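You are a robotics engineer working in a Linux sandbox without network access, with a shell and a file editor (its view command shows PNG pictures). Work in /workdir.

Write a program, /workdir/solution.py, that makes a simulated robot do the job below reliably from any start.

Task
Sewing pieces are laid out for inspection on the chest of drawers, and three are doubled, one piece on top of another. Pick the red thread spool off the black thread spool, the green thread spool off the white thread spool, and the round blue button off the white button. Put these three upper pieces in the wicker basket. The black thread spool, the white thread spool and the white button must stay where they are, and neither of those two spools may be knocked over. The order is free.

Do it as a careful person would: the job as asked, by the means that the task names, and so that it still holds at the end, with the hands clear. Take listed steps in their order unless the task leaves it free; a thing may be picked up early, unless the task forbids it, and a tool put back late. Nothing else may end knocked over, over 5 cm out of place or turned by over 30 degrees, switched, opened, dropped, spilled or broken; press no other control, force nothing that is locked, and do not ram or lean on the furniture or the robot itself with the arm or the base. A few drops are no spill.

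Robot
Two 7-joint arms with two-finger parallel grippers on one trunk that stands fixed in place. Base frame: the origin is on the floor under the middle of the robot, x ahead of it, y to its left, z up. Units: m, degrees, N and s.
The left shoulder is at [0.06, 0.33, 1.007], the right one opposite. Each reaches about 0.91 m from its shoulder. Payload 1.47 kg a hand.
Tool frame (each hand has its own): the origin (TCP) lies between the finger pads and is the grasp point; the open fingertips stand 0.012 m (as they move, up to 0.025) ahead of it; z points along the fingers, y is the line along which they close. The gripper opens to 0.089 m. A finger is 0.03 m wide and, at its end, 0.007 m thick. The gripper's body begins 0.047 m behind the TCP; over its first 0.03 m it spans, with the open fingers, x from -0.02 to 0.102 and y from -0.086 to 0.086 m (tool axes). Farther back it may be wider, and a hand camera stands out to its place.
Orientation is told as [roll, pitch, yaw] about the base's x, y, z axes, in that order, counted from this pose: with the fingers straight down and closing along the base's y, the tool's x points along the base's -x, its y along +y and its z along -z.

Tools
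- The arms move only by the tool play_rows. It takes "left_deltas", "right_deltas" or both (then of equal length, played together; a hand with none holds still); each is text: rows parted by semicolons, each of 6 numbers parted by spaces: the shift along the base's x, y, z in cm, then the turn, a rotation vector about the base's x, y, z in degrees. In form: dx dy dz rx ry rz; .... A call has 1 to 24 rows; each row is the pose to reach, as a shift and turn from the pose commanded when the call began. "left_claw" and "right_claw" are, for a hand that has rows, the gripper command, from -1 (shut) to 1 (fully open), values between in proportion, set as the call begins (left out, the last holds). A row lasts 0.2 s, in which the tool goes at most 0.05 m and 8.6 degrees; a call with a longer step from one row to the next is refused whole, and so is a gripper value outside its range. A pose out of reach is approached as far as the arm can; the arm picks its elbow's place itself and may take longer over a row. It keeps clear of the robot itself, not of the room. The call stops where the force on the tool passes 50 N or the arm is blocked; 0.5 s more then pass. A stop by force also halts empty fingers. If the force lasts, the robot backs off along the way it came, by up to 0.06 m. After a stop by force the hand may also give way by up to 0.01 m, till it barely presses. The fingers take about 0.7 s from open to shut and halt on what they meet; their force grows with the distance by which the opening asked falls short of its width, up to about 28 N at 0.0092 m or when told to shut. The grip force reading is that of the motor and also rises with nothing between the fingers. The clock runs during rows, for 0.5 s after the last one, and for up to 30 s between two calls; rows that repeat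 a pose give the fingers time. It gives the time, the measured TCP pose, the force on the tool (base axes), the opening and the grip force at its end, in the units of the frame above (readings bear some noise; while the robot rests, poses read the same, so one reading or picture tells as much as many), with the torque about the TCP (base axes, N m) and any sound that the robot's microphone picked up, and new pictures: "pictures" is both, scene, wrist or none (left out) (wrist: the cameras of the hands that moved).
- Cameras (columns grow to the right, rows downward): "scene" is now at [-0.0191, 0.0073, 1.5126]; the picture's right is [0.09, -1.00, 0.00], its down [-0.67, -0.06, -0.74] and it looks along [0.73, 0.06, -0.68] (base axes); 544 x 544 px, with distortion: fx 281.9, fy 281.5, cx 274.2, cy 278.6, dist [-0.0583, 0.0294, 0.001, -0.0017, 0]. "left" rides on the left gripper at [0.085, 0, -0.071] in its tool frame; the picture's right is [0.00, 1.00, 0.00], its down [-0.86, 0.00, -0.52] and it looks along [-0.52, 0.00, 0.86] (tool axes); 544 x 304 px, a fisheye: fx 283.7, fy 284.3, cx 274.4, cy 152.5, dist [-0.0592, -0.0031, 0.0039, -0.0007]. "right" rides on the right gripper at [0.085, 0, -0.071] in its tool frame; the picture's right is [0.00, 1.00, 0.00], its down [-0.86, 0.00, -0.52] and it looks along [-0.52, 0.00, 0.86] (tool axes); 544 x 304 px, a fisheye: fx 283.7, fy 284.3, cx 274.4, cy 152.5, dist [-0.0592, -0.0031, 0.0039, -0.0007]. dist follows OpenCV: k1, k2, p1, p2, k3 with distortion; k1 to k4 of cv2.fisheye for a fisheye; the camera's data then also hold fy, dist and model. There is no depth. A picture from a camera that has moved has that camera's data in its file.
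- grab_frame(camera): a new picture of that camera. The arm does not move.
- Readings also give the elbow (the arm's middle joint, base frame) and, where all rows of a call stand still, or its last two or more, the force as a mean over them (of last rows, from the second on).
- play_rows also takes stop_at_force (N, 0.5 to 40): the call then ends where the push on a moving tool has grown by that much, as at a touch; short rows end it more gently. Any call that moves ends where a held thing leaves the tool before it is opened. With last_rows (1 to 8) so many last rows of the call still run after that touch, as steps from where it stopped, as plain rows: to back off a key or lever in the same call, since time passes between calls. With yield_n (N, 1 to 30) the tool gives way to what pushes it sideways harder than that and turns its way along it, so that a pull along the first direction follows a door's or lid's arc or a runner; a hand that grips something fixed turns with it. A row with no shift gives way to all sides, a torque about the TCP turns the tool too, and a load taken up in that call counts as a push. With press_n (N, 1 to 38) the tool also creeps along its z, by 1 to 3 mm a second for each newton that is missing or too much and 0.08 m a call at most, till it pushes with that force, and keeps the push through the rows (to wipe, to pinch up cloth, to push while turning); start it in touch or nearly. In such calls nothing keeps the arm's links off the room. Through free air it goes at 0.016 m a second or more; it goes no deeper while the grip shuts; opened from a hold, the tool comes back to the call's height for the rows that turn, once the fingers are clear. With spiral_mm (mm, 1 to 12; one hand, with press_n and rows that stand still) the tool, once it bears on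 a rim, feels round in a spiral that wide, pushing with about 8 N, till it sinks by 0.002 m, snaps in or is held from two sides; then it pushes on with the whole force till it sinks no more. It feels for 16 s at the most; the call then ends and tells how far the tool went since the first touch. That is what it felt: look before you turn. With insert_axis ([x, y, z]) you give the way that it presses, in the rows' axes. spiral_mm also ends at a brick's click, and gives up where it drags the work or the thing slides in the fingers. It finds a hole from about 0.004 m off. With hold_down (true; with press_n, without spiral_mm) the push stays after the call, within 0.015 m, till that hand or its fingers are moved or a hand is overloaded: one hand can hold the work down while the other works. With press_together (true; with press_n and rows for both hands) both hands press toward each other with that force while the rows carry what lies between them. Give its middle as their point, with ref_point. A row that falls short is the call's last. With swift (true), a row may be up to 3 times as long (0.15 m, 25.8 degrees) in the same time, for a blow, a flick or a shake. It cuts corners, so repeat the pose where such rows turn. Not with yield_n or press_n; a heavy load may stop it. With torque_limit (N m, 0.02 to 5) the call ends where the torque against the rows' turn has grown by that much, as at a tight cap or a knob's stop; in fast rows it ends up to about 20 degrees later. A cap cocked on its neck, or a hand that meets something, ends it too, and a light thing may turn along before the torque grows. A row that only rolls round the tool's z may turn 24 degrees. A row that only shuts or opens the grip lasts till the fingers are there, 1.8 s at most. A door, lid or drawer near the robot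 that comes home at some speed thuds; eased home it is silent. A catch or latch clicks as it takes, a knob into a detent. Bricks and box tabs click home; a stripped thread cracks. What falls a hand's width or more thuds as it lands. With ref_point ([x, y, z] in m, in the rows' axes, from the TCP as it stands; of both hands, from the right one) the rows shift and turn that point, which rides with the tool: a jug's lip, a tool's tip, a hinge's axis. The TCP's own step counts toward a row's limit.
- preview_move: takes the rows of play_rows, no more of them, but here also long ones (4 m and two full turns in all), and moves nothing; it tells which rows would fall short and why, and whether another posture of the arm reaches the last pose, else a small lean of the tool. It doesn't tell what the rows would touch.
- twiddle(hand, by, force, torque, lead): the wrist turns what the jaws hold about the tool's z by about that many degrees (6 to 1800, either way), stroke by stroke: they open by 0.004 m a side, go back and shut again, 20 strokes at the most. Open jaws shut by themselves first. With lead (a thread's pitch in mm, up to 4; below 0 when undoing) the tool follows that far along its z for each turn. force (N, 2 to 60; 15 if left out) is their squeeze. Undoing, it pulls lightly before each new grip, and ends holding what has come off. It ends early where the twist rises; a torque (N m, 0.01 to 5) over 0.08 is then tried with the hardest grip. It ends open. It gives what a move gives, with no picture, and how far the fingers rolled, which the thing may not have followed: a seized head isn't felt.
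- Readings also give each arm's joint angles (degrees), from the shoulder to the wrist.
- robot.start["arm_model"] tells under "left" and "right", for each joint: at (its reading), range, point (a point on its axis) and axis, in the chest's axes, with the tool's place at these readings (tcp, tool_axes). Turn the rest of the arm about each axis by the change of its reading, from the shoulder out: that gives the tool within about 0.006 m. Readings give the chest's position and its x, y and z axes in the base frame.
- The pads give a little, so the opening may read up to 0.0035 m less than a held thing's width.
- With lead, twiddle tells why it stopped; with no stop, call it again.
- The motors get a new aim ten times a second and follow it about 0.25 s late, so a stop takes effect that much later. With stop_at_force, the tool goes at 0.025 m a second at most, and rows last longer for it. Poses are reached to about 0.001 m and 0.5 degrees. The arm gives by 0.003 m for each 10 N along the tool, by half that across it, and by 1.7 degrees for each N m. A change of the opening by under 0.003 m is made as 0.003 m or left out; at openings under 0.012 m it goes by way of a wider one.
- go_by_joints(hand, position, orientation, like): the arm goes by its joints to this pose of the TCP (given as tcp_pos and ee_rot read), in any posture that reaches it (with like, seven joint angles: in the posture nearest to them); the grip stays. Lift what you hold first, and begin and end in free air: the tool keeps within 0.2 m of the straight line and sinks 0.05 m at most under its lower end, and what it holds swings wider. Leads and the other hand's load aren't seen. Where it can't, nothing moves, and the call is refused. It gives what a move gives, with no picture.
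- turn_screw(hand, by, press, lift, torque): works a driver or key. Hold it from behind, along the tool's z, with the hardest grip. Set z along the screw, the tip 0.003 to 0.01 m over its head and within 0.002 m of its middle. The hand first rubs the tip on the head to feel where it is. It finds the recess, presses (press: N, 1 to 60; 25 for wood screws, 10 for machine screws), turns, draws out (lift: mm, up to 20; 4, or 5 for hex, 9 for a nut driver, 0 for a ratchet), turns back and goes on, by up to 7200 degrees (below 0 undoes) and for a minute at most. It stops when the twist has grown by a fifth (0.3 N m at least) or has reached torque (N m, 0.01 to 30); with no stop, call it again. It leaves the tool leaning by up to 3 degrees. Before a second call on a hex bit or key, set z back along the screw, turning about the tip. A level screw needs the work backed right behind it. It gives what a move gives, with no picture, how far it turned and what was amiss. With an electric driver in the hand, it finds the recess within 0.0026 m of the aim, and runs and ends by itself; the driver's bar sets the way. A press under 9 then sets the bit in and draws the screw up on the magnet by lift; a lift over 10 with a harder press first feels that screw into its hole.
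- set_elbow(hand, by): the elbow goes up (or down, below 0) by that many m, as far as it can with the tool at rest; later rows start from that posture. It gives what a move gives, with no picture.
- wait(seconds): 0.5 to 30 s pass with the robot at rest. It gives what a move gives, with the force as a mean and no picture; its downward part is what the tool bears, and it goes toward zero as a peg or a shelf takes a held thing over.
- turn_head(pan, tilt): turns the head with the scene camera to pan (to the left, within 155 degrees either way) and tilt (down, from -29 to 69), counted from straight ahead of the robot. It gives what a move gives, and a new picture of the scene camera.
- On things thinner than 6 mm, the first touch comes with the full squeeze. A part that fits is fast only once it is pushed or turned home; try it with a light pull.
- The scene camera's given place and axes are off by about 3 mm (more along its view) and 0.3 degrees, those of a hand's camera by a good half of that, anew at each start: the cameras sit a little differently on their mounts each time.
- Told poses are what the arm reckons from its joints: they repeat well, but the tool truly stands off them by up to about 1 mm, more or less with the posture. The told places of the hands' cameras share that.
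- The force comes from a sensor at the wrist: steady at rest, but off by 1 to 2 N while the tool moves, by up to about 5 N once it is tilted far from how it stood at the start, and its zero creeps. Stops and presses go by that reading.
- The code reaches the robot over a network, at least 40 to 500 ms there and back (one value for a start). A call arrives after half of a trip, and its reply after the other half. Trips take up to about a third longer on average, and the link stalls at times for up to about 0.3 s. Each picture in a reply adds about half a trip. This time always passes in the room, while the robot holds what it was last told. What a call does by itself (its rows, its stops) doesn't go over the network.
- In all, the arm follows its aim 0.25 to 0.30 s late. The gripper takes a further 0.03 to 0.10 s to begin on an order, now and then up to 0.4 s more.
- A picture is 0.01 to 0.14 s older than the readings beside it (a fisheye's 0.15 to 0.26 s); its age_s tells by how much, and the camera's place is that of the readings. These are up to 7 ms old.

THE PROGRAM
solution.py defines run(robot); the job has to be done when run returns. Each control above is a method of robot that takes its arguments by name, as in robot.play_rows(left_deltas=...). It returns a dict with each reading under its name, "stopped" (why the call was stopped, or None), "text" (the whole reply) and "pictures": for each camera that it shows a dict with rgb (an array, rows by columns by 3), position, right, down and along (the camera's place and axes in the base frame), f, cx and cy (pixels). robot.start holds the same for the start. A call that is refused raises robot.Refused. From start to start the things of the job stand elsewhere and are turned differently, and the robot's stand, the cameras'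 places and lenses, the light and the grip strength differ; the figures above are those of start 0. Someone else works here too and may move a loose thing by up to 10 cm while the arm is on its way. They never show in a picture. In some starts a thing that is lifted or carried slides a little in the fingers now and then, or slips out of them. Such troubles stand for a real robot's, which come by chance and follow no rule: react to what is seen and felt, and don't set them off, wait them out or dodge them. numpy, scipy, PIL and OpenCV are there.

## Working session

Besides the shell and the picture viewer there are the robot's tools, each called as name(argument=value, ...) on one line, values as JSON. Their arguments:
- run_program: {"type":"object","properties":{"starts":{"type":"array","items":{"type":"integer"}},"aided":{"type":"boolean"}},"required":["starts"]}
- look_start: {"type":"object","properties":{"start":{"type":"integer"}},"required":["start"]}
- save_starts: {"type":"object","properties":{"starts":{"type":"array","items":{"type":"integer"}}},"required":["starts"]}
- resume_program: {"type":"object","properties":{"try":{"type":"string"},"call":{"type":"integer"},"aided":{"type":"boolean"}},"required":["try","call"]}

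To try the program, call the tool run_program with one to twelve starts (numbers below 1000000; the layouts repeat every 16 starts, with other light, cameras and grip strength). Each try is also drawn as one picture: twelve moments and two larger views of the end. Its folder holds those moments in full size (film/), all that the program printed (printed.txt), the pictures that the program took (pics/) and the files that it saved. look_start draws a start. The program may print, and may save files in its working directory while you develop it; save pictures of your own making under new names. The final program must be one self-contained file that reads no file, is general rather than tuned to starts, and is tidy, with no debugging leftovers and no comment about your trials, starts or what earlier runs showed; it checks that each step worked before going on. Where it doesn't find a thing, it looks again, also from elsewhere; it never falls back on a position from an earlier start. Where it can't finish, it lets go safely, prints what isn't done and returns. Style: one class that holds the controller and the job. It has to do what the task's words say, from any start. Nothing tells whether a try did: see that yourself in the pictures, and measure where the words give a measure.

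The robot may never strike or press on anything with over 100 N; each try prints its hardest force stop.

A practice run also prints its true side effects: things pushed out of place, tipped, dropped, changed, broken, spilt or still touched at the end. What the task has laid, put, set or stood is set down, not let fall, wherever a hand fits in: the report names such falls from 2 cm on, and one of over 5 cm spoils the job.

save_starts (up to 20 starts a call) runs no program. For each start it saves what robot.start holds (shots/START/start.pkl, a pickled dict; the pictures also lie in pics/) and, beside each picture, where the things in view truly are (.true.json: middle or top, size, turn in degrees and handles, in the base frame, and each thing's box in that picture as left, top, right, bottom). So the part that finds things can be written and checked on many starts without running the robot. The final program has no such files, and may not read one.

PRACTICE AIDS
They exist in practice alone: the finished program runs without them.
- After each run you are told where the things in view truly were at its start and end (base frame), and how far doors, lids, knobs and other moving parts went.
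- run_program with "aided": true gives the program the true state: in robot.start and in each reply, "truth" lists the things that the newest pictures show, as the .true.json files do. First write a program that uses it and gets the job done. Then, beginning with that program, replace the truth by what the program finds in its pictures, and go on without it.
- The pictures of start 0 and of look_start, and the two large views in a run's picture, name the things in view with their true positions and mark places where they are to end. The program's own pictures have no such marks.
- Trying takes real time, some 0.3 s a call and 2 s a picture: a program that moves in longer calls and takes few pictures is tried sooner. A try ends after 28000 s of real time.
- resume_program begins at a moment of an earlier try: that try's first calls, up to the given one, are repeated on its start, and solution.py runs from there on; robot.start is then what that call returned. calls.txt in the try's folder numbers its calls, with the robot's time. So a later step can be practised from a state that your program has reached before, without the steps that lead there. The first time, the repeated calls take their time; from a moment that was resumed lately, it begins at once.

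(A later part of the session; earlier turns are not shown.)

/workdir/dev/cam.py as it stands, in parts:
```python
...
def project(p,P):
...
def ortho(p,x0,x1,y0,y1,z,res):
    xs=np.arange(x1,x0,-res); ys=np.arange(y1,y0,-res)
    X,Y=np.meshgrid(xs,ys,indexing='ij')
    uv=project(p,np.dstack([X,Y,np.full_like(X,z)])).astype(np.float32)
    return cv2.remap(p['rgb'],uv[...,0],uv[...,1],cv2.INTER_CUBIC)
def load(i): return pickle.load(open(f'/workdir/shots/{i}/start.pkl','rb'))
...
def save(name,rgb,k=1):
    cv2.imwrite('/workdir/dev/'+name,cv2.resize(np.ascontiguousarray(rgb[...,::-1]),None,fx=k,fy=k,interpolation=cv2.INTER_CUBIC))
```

View /workdir/dev/a.png

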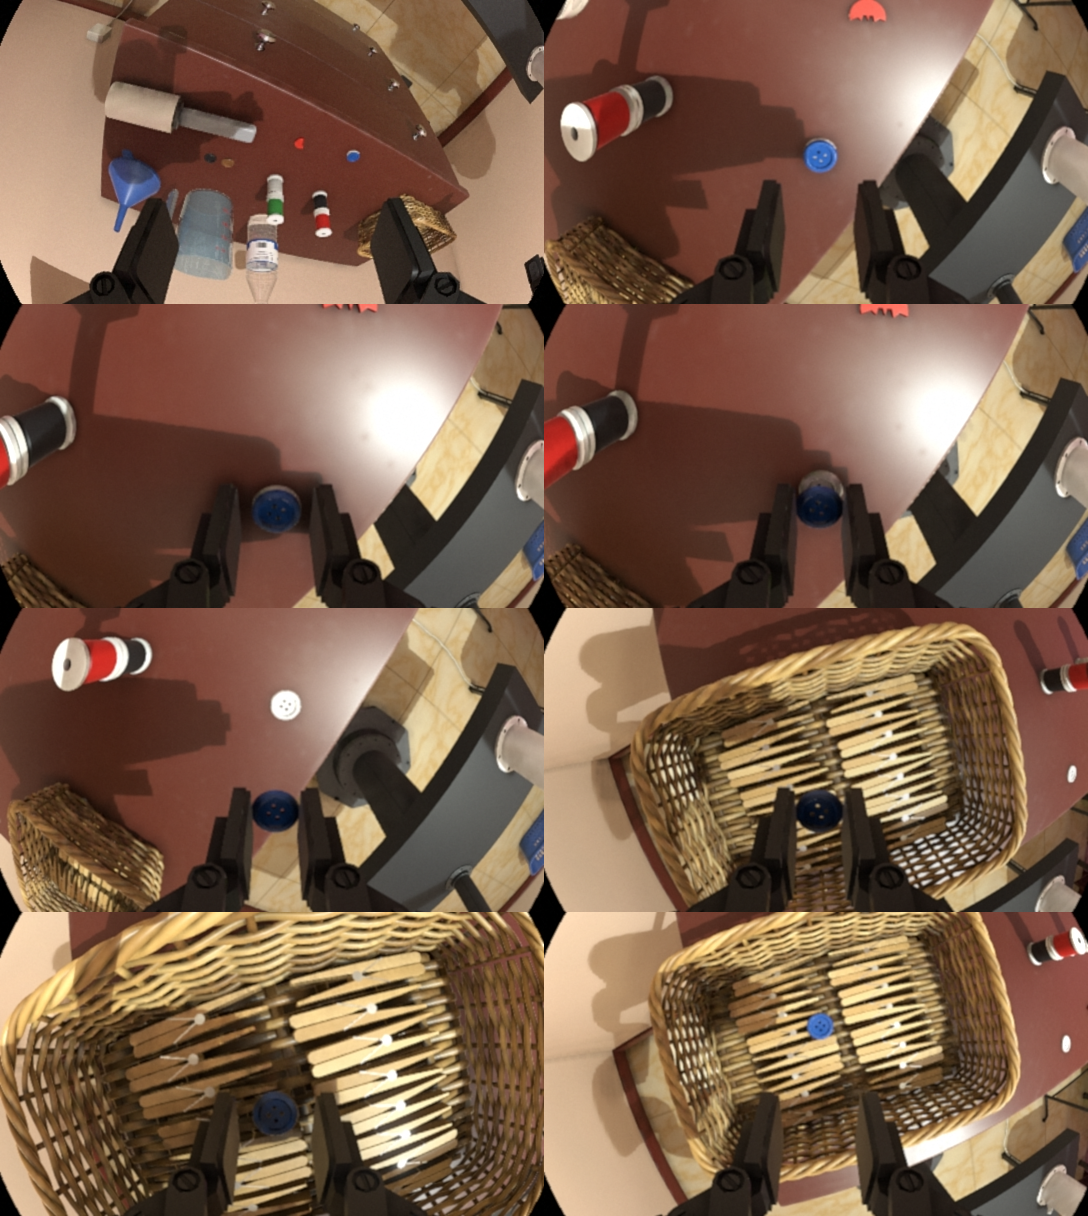

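View /workdir/dev/b.png

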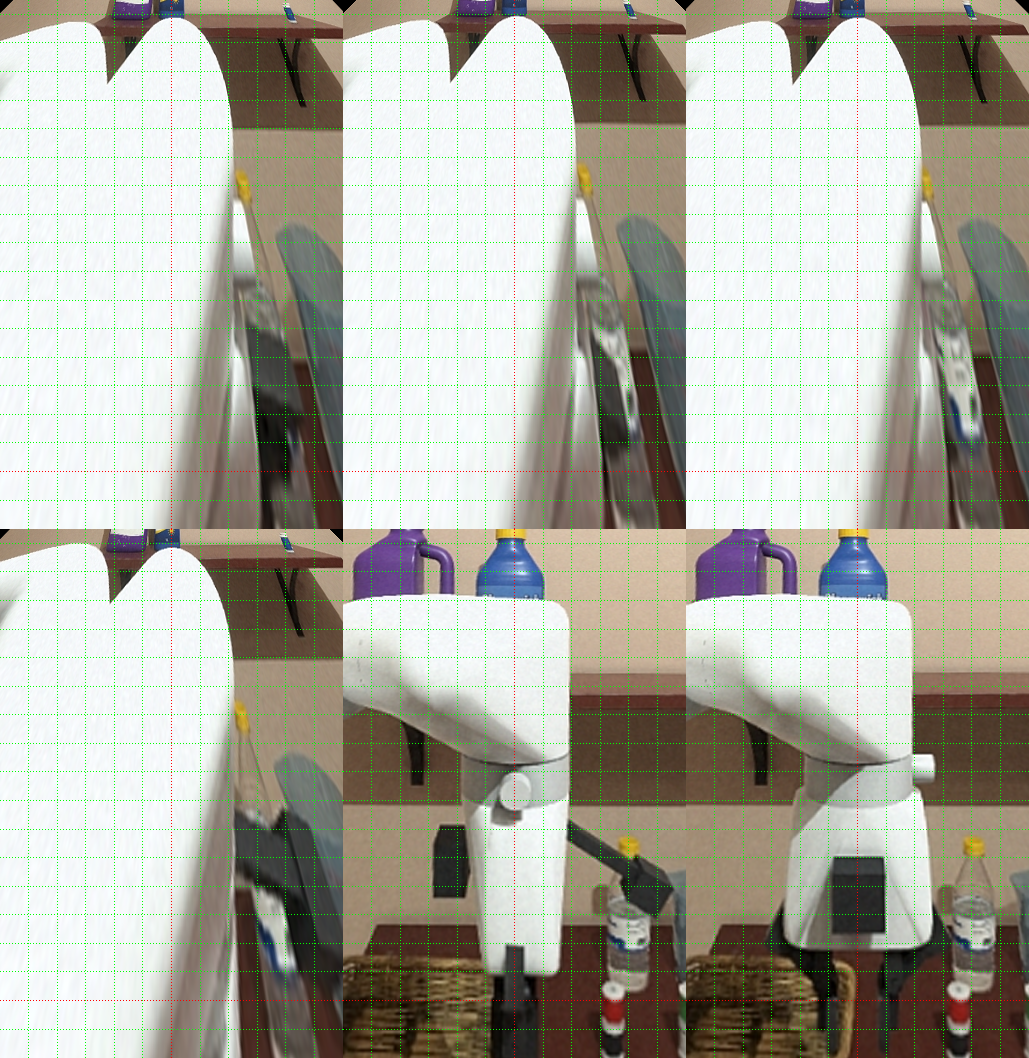

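```bash
cd /workdir/dev; cat > ../solution.py <<'E'
import numpy as np, pickle
from scipy.spatial.transform import Rotation as Rot
R0=np.diag([-1.,1,-1])
def axes(az,tilt):
    return Rot.from_euler('zyz',[180,-tilt,az],degrees=True).as_matrix()@R0
class P:
    def __init__(s,robot): s.r=robot; s.s=robot.start; s.log=[]
    def frame(s,h): return Rot.from_euler('xyz',s.s[h+'_ee_rot'],degrees=True).as_matrix()@R0
    def pose(s,h):
        R=s.frame(h); az=np.degrees(np.arctan2(R[0,1],-R[1,1]))
        lo=-270 if h=='left' else -90
        az=(az-lo)%360+lo; a=np.radians(az)
        return np.r_[s.s[h+'_tcp_pos'],az,np.degrees(np.arctan2(R[0,2]*np.cos(a)+R[1,2]*np.sin(a),-R[2,2]))]
    def move(s,goals,tag,**kw):
        n=1
        for h,g in goals.items():
            d=np.array(g)-s.pose(h); n=max(n,np.linalg.norm(d[:3])/.04,np.linalg.norm(d[3:])/8)
        n=int(np.ceil(n))
        for h,g in goals.items():
            p=s.pose(h); R=s.frame(h); rows=[]
            for k in range(1,n+1):
                q=p+(np.array(g)-p)*k/n
                rows.append(np.r_[(q[:3]-p[:3])*100,Rot.from_matrix(axes(*q[3:])@R.T).as_rotvec(degrees=True)])
            kw[h+'_deltas']=';'.join(' '.join('%.3f'%v for v in r) for r in rows+rows[-1:])
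        s.s=s.r.play_rows(**kw); s.log.append((tag,dict(s.s)))
        for h,g in goals.items(): print(tag,h,s.s['time'],(s.pose(h)-g).round(4),s.s['stopped'],s.s[h+'_joint angles'])
def run(robot):
    b=P(robot)
    b.move({'left':[.38,.32,1.24,-100,0],'right':[.38,-.36,1.24,100,0]},'half')
    b.move({'left':[.48,.36,1.22,-25,50],'right':[.48,-.40,1.22,25,50]},'park',pictures='wrist',left_claw=1,right_claw=1)
    b.log.append(('head',dict(robot.turn_head(pan=0,tilt=38))))
    pickle.dump(b.log,open('log.pkl','wb'))
E
```

```text
(no output)
```

run_program(starts=[1,2])

```text
start 1: the program ran to its end; ended at 8 s after 3 calls; force stops 0; side effects: none; picture: runs/005_start1/film.png
truly, at the start (base frame, m): button middle [0.57, -0.052, 0.955], turned 180.0 degrees; peg basket middle [0.761, 0.138, 0.99], turned 80.0 degrees; thread spool middle [0.69, -0.032, 1.014], turned 180.0 degrees; thread spool middle [0.69, -0.132, 1.014], turned 180.0 degrees; thread spool middle [0.69, -0.032, 0.971], turned 180.0 degrees; thread spool middle [0.69, -0.132, 0.971], turned 180.0 degrees; broken half button middle [0.592, -0.145, 0.952], turned -150.0 degrees
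truly, at the end (base frame, m): button middle [0.57, -0.052, 0.955], turned 180.0 degrees; peg basket middle [0.761, 0.138, 0.99], turned 80.0 degrees; thread spool middle [0.69, -0.032, 1.014], turned 180.0 degrees; thread spool middle [0.69, -0.132, 1.014], turned 180.0 degrees; thread spool middle [0.69, -0.032, 0.971], turned 180.0 degrees; thread spool middle [0.69, -0.132, 0.971], turned 180.0 degrees; lint roller middle [0.577, -0.429, 0.976], turned -80.0 degrees; roll of the lint roller middle [0.586, -0.482, 0.976], turned to -0.0 degrees (shut 0.0, open 360.0); button middle [0.695, -0.254, 0.952], turned -130.0 degrees; button middle [0.69, -0.224, 0.952], turned -80.0 degrees; thread spool middle [0.79, -0.475, 1.431], turned -60.0 degrees; sprung jaw of the clothes peg middle [0.714, 0.198, 0.963], turned to -0.0 degrees (shut 0.0, open 16.0); broken half button middle [0.592, -0.145, 0.952], turned -150.0 degrees; sprung jaw of the clothes peg middle [0.721, 0.179, 0.963], turned to -0.0 degrees (shut 0.0, open 16.0); clothes peg middle [0.729, 0.184, 0.963], turned -99.0 degrees; sprung jaw of the clothes peg middle [0.739, 0.18, 0.963], turned to -0.0 degrees (shut 0.0, open 16.0)
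truly, parts that move: roll of the lint roller turns from 0 (shut) to 360 (open) degrees: -0 at the start, -0 to -0 on the way, -0 at the end; sprung jaw of the clothes peg turns from 0 (shut) to 16 (open) degrees: -0 at the start, -0 to -0 on the way, -0 at the end; sprung jaw of the clothes peg turns from 0 (shut) to 16 (open) degrees: -0 at the start, -0 to -0 on the way, -0 at the end; sprung jaw of the clothes peg turns from 0 (shut) to 16 (open) degrees: -0 at the start, -0 to -0 on the way, -0 at the end
half left 2.9 [ 0.      0.0003 -0.0006 -0.2003  0.1   ] None [18.6, -20.9, -11.3, 90.9, -4.2, 109.8, -93.6]
half right 2.9 [ 0.     -0.0006  0.0002 -0.0998  0.1   ] None [16.1, -21.0, -14.5, 90.6, -5.3, 109.9, -99.2]
park left 6.2 [-1.000e-04  2.000e-04  4.000e-04  4.233e-01  1.001e-01] None [-0.2, -38.9, -11.4, 129.3, 26.9, 49.5, -46.7]
park right 6.2 [-0.0003  0.0009  0.      0.1709 -0.1995] None [-1.7, -36.4, -15.7, 126.3, 28.1, 53.1, -52.7]

start 2: the program ran to its end; ended at 8 s after 3 calls; force stops 0; side effects: none; picture: runs/005_start2/film.png
truly, at the start (base frame, m): button middle [0.57, -0.013, 0.955], turned 180.0 degrees; peg basket middle [0.657, 0.157, 0.99], turned 169.0 degrees; thread spool middle [0.69, 0.007, 1.014], turned 180.0 degrees; thread spool middle [0.69, -0.093, 1.014], turned 180.0 degrees; thread spool middle [0.69, 0.007, 0.971], turned 180.0 degrees; thread spool middle [0.69, -0.093, 0.971], turned 180.0 degrees; broken half button middle [0.592, -0.106, 0.952], turned -150.0 degrees; sprung jaw of the clothes peg middle [0.615, 0.118, 0.963], turned to -0.0 degrees (shut 0.0, open 16.0); sprung jaw of the clothes peg middle [0.614, 0.135, 0.963], turned to -0.0 degrees (shut 0.0, open 16.0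); clothes peg middle [0.61, 0.125, 0.963], turned -11.0 degrees; clothes peg middle [0.61, 0.143, 0.963], turned -8.0 degrees
truly, at the end (base frame, m): button middle [0.57, -0.013, 0.955], turned 180.0 degrees; peg basket middle [0.657, 0.157, 0.99], turned 169.0 degrees; thread spool middle [0.69, 0.007, 1.014], turned 180.0 degrees; thread spool middle [0.69, -0.093, 1.014], turned 180.0 degrees; thread spool middle [0.69, 0.007, 0.971], turned 180.0 degrees; thread spool middle [0.69, -0.093, 0.971], turned 180.0 degrees; lint roller middle [0.577, -0.379, 0.976], turned -80.0 degrees; roll of the lint roller middle [0.586, -0.432, 0.976], turned to -0.0 degrees (shut 0.0, open 360.0); sprung jaw of the clothes peg middle [0.62, 0.228, 0.963], turned to -0.0 degrees (shut 0.0, open 16.0); clothes peg middle [0.625, 0.22, 0.963], turned 168.0 degrees; sprung jaw of the clothes peg middle [0.612, 0.212, 0.963], turned to -0.0 degrees (shut 0.0, open 16.0); clothes peg middle [0.617, 0.204, 0.963], turned 170.0 degrees; clothes peg middle [0.618, 0.193, 0.963], turned -12.0 degrees; sprung jaw of the clothes peg middle [0.623, 0.185, 0.963], turned to -0.0 degrees (shut 0.0, open 16.0); clothes peg middle [0.616, 0.177, 0.963], turned -8.0 degrees; sprung jaw of the clothes peg middle [0.621, 0.169, 0.963], turned to -0.0 degrees (shut 0.0, open 16.0)
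truly, parts that move: sprung jaw of the clothes peg turns from 0 (shut) to 16 (open) degrees: -0 at the start, -0 to -0 on the way, -0 at the end; sprung jaw of the clothes peg turns from 0 (shut) to 16 (open) degrees: -0 at the start, -0 to -0 on the way, -0 at the end; roll of the lint roller turns from 0 (shut) to 360 (open) degrees: -0 at the start, -0 to -0 on the way, -0 at the end; sprung jaw of the clothes peg turns from 0 (shut) to 16 (open) degrees: -0 at the start, -0 to -0 on the way, -0 at the end; sprung jaw of the clothes peg turns from 0 (shut) to 16 (open) degrees: -0 at the start, -0 to -0 on the way, -0 at the end; sprung jaw of the clothes peg turns from 0 (shut) to 16 (open) degrees: -0 at the start, -0 to -0 on the way, -0 at the end; sprung jaw of the clothes peg turns from 0 (shut) to 16 (open) degrees: -0 at the start, -0 to -0 on the way, -0 at the end
half left 2.9 [0.0002 0.0007 0.0003 0.0993 0.2   ] None [21.9, -21.0, -13.6, 90.6, -4.9, 110.0, -92.4]
half right 2.9 [ 3.000e-04 -1.000e-04 -1.000e-04  2.993e-01  2.000e-01] None [14.5, -21.2, -13.3, 91.0, -4.9, 109.4, -99.9]
park left 6.2 [-0.0003 -0.0004 -0.0003  0.2763 -0.2999] None [2.3, -39.1, -12.8, 129.3, 24.5, 49.1, -45.0]
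park right 6.2 [-7.000e-04  4.000e-04  3.000e-04  2.850e-02 -3.994e-01] None [-3.2, -36.0, -14.8, 126.0, 29.0, 53.8, -53.0]
```

```bash
cd /workdir/dev; python3 -c "
from cam import *
rows=[]
for s in (1,2):
    log=pickle.load(open(f'../runs/005_start{s}/log.pkl','rb'))
    p=log[1][1]['pictures']; sc=log[2][1]['pictures']['scene']
    rows.append(np.hstack([p['left']['rgb'],sc['rgb'][120:424,100:444],p['right']['rgb']]))
save('a.png',np.vstack(rows))
"
```

```text
(no output)
```

View /workdir/dev/a.png

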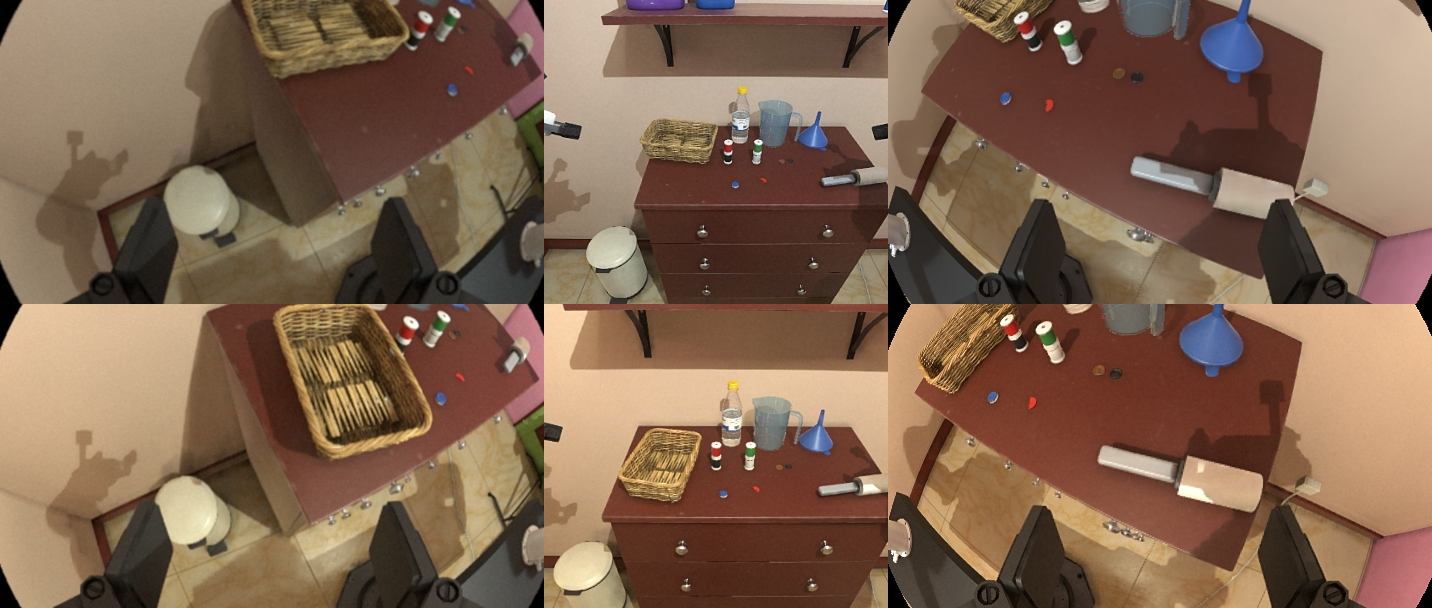

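save_starts(starts=[16,17,18,19,20,21,22,23,24,25,26,27,28,29,30,31,32,33,34,35])

```text
shots/16: start.pkl, pics/000_scene.true.json, pics/000_right.true.json, pics/000_left.true.json
shots/17: start.pkl, pics/000_scene.true.json, pics/000_right.true.json, pics/000_left.true.json
shots/18: start.pkl, pics/000_scene.true.json, pics/000_right.true.json, pics/000_left.true.json
shots/19: start.pkl, pics/000_scene.true.json, pics/000_right.true.json, pics/000_left.true.json
shots/20: start.pkl, pics/000_scene.true.json, pics/000_right.true.json, pics/000_left.true.json
shots/21: start.pkl, pics/000_scene.true.json, pics/000_right.true.json, pics/000_left.true.json
shots/22: start.pkl, pics/000_scene.true.json, pics/000_right.true.json, pics/000_left.true.json
shots/23: start.pkl, pics/000_scene.true.json, pics/000_right.true.json, pics/000_left.true.json
shots/24: start.pkl, pics/000_scene.true.json, pics/000_right.true.json, pics/000_left.true.json
shots/25: start.pkl, pics/000_scene.true.json, pics/000_right.true.json, pics/000_left.true.json
shots/26: start.pkl, pics/000_scene.true.json, pics/000_right.true.json, pics/000_left.true.json
shots/27: start.pkl, pics/000_scene.true.json, pics/000_right.true.json, pics/000_left.true.json
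shots/28: start.pkl, pics/000_scene.true.json, pics/000_right.true.json, pics/000_left.true.json
shots/29: start.pkl, pics/000_scene.true.json, pics/000_right.true.json, pics/000_left.true.json
shots/30: start.pkl, pics/000_scene.true.json, pics/000_right.true.json, pics/000_left.true.json
shots/31: start.pkl, pics/000_scene.true.json, pics/000_right.true.json, pics/000_left.true.json
shots/32: start.pkl, pics/000_scene.true.json, pics/000_right.true.json, pics/000_left.true.json
shots/33: start.pkl, pics/000_scene.true.json, pics/000_right.true.json, pics/000_left.true.json
shots/34: start.pkl, pics/000_scene.true.json, pics/000_right.true.json, pics/000_left.true.json
shots/35: start.pkl, pics/000_scene.true.json, pics/000_right.true.json, pics/000_left.true.json
```

```bash
cd /workdir/dev; cat > truth.py <<'E'
import json,numpy as np
def things(i):
    th={}
    for c in ['scene','right','left']:
        for t in json.load(open(f'/workdir/shots/{i}/pics/000_{c}.true.json'))['things']:
            th[(t['name'],tuple(t['centre']))]=t
    sp=sorted([k[1] for k in th if k[0]=='thread spool' and 1<k[1][2]<1.1],key=lambda c:c[1])
    b=[k[1] for k in th if k[0]=='button' and k[1][2]>.954][0]
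    k=[t for k,t in th.items() if k[0]=='peg basket'][0]
    return dict(green=np.array(sp[0]),red=np.array(sp[1]),blue=np.array(b),half=np.array(b)+[.022,-.093,-.003],basket=np.array(k['centre'][:2]+[k['yaw']]))
E
python3 -c "
from cam import *; from truth import *
import colorsys
res={}
tiles=[]
for i in range(36):
    t=things(i%16); s=load(i)
    assert np.allclose(things(i)['red'],t['red'],atol=.002) and np.allclose(things(i)['basket'][:2],t['basket'][:2],atol=.002),i
    p=s['pictures']['right']
    t['table']=t['blue']+[.04,-.03,0]; t['dark']=t['green']+[.005,-.122,-.062]
    for k in ('red','green','blue','half','table','dark'):
        u,v=np.round(project(p,t[k])).astype(int)
        if v>300: continue
        c=np.median(p['rgb'][v-1:v+2,u-1:u+2].reshape(-1,3),0)
        h,sat,val=colorsys.rgb_to_hsv(*c/255)
        res.setdefault(k,[]).append([(h*360+60)%360-60,sat,val*255])
    tiles.append(ortho(p,t['blue'][0]-.03,t['blue'][0]+.25,t['blue'][1]-.23,t['blue'][1]+.07,.95,.002)[:140,:150])
for k,v in res.items(): print(k,np.percentile(v,[0,5,50,95,100],axis=0).T.round(2).tolist())
save('a.png',np.vstack([np.hstack(tiles[9*j:9*j+9]) for j in range(4)]))
"
```

```text
red [[1.02, 1.68, 3.64, 11.23, 20.38], [0.44, 0.56, 0.82, 0.88, 0.88], [72.0, 76.5, 104.0, 177.25, 183.0]]
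green [[48.39, 88.51, 104.4, 122.72, 126.98], [0.3, 0.38, 0.55, 0.62, 0.67], [41.0, 45.0, 62.0, 92.25, 120.0]]
blue [[216.82, 217.18, 219.88, 226.31, 227.27], [0.39, 0.4, 0.62, 0.71, 0.76], [42.0, 51.0, 71.5, 154.25, 178.0]]
half [[3.97, 4.08, 5.6, 7.06, 7.41], [0.76, 0.77, 0.83, 0.87, 0.87], [85.0, 89.0, 116.0, 172.75, 190.0]]
table [[9.09, 9.31, 12.75, 15.74, 17.14], [0.55, 0.59, 0.65, 0.73, 0.73], [41.0, 47.75, 57.0, 77.0, 97.0]]
dark [[0.0, 8.3, 21.43, 30.0, 33.33], [0.15, 0.19, 0.36, 0.52, 0.61], [21.0, 22.75, 36.0, 54.75, 61.0]]
```

View /workdir/dev/a.png

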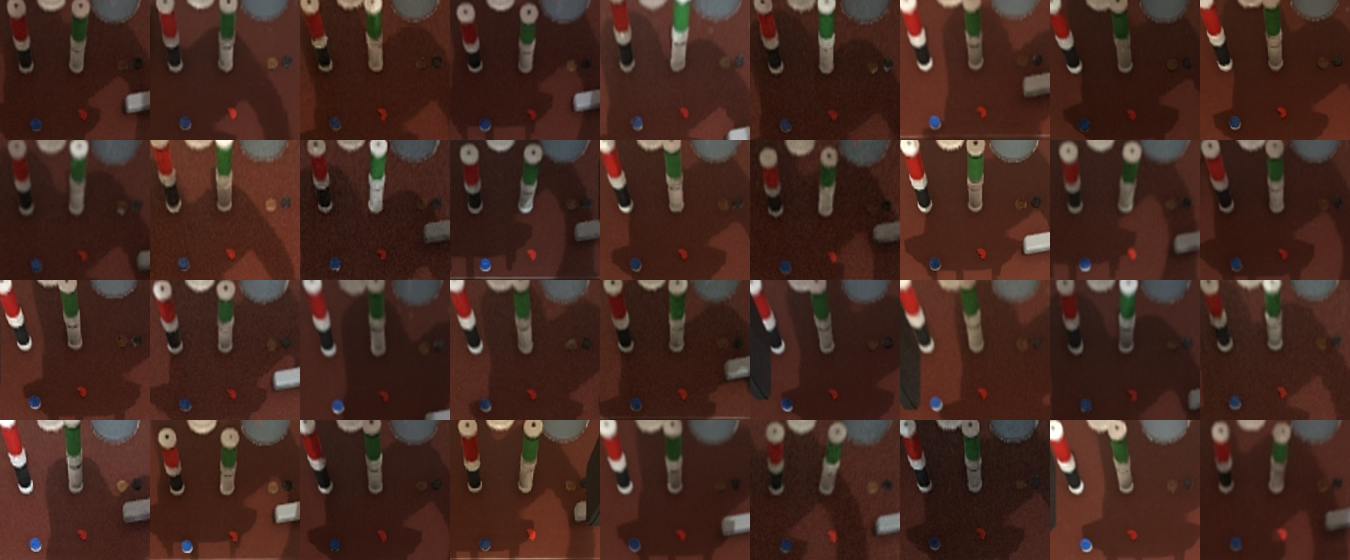

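```bash
cd /workdir/dev; python3 -c "
from cam import *; from truth import *
def chroma(p):
    f=cv2.GaussianBlur(p['rgb'].astype(np.float32),(0,0),.7)+6
    L=np.log(f); return L[...,0]-L[...,1],L[...,2]-L[...,1],L.mean(2)
res={}
for cam in ('right','scene','left'):
  res={}
  for i in range(36):
    t=things(i%16); p=load(i)['pictures'][cam]; a,b,l=chroma(p)
    X,Y=np.meshgrid(np.arange(.5,.9,.01),np.arange(-.45,.2,.01))
    uv=np.round(project(p,np.dstack([X,Y,X*0+.95]).reshape(-1,3))).astype(int)
    ok=(uv>=0).all(1)&(uv[:,0]<544)&(uv[:,1]<a.shape[0]); uv=uv[ok]
    A=a[uv[:,1],uv[:,0]];B=b[uv[:,1],uv[:,0]]; m=(A>.35)&(A+B>.15)
    a0,b0=np.median(A[m]),np.median(B[m])
    res.setdefault('table',[]).append([a0,b0,np.percentile(A[m],99)-a0])
    t['wick']=np.r_[t['basket'][:2],1.0]; t['wall']=np.array([.93,.5,1.0]); t['floor']=np.array([.35,0,0])
    for k in ('red','green','blue','wick','wall','floor'):
        u,v=np.round(project(p,t[k])).astype(int)
        if not(5<v<a.shape[0]-5 and 5<u<539): continue
        r=4 if k in('wick','wall','floor') else 1
        A=np.median(a[v-r:v+r+1,u-r:u+r+1]);B=np.median(b[v-r:v+r+1,u-r:u+r+1])
        res.setdefault(k,[]).append([A,B,A-a0,B-b0])
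  print(cam)
  for k,v in res.items(): print(' ',k,np.percentile(v,[10,50,90] if k!='table' else [0,50,100],axis=0).T.round(2).tolist())
"
```

```text
right
  table [[0.52, 0.59, 0.69], [-0.36, -0.24, -0.16], [0.12, 0.28, 0.53]]
  red [[0.84, 1.28, 1.41], [-0.3, -0.18, -0.1], [0.27, 0.72, 0.79], [-0.0, 0.04, 0.1]]
  green [[-0.59, -0.47, -0.28], [-0.79, -0.66, -0.51], [-1.18, -1.06, -0.86], [-0.49, -0.44, -0.3]]
  blue [[-0.56, -0.32, -0.17], [0.35, 0.47, 0.55], [-1.14, -0.92, -0.8], [0.62, 0.73, 0.79]]
  wick [[0.03, 0.19, 0.25], [-0.51, -0.39, -0.05], [-0.55, -0.39, -0.36], [-0.24, -0.2, 0.16]]
  wall [[0.12, 0.16, 0.2], [-0.25, -0.19, -0.13], [-0.45, -0.43, -0.41], [0.04, 0.04, 0.07]]
  floor [[0.14, 0.18, 0.23], [-0.38, -0.3, -0.24], [-0.43, -0.41, -0.39], [-0.08, -0.07, -0.05]]
scene
  table [[0.49, 0.59, 0.66], [-0.35, -0.25, -0.16], [0.14, 0.21, 0.3]]
  red [[0.99, 1.23, 1.37], [-0.31, -0.2, -0.13], [0.42, 0.66, 0.78], [-0.02, 0.03, 0.09]]
  green [[-0.51, -0.35, -0.04], [-0.76, -0.65, -0.18], [-1.1, -0.96, -0.62], [-0.48, -0.41, 0.09]]
  blue [[-0.27, -0.05, 0.09], [0.17, 0.31, 0.44], [-0.85, -0.64, -0.51], [0.41, 0.56, 0.7]]
  wick [[0.06, 0.2, 0.24], [-0.49, -0.41, -0.12], [-0.55, -0.38, -0.36], [-0.23, -0.2, 0.13]]
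  wall [[0.0, 0.08, 0.18], [-0.24, -0.13, -0.04], [-0.59, -0.49, -0.41], [0.04, 0.11, 0.2]]
  floor [[0.12, 0.16, 0.22], [-0.37, -0.3, -0.2], [-0.46, -0.43, -0.39], [-0.09, -0.07, -0.01]]
left
  table [[0.43, 0.54, 0.6], [-0.29, -0.22, -0.13], [0.07, 0.14, 0.47]]
  red [[0.11, 0.84, 1.31], [-0.3, -0.19, -0.08], [-0.4, 0.28, 0.76], [-0.04, 0.01, 0.12]]
  green [[-0.49, 0.02, 0.18], [-0.73, -0.23, -0.06], [-1.04, -0.53, -0.36], [-0.49, 0.0, 0.15]]
  blue [[-0.57, -0.37, -0.14], [0.35, 0.47, 0.59], [-1.07, -0.9, -0.71], [0.59, 0.7, 0.78]]
  wick [[0.16, 0.2, 0.24], [-0.5, -0.44, -0.39], [-0.36, -0.33, -0.32], [-0.25, -0.22, -0.21]]
  floor [[0.11, 0.16, 0.2], [-0.34, -0.28, -0.22], [-0.41, -0.38, -0.36], [-0.08, -0.06, -0.05]]
  wall [[0.09, 0.16, 0.19], [-0.21, -0.16, -0.1], [-0.4, -0.38, -0.37], [0.03, 0.06, 0.08]]
```

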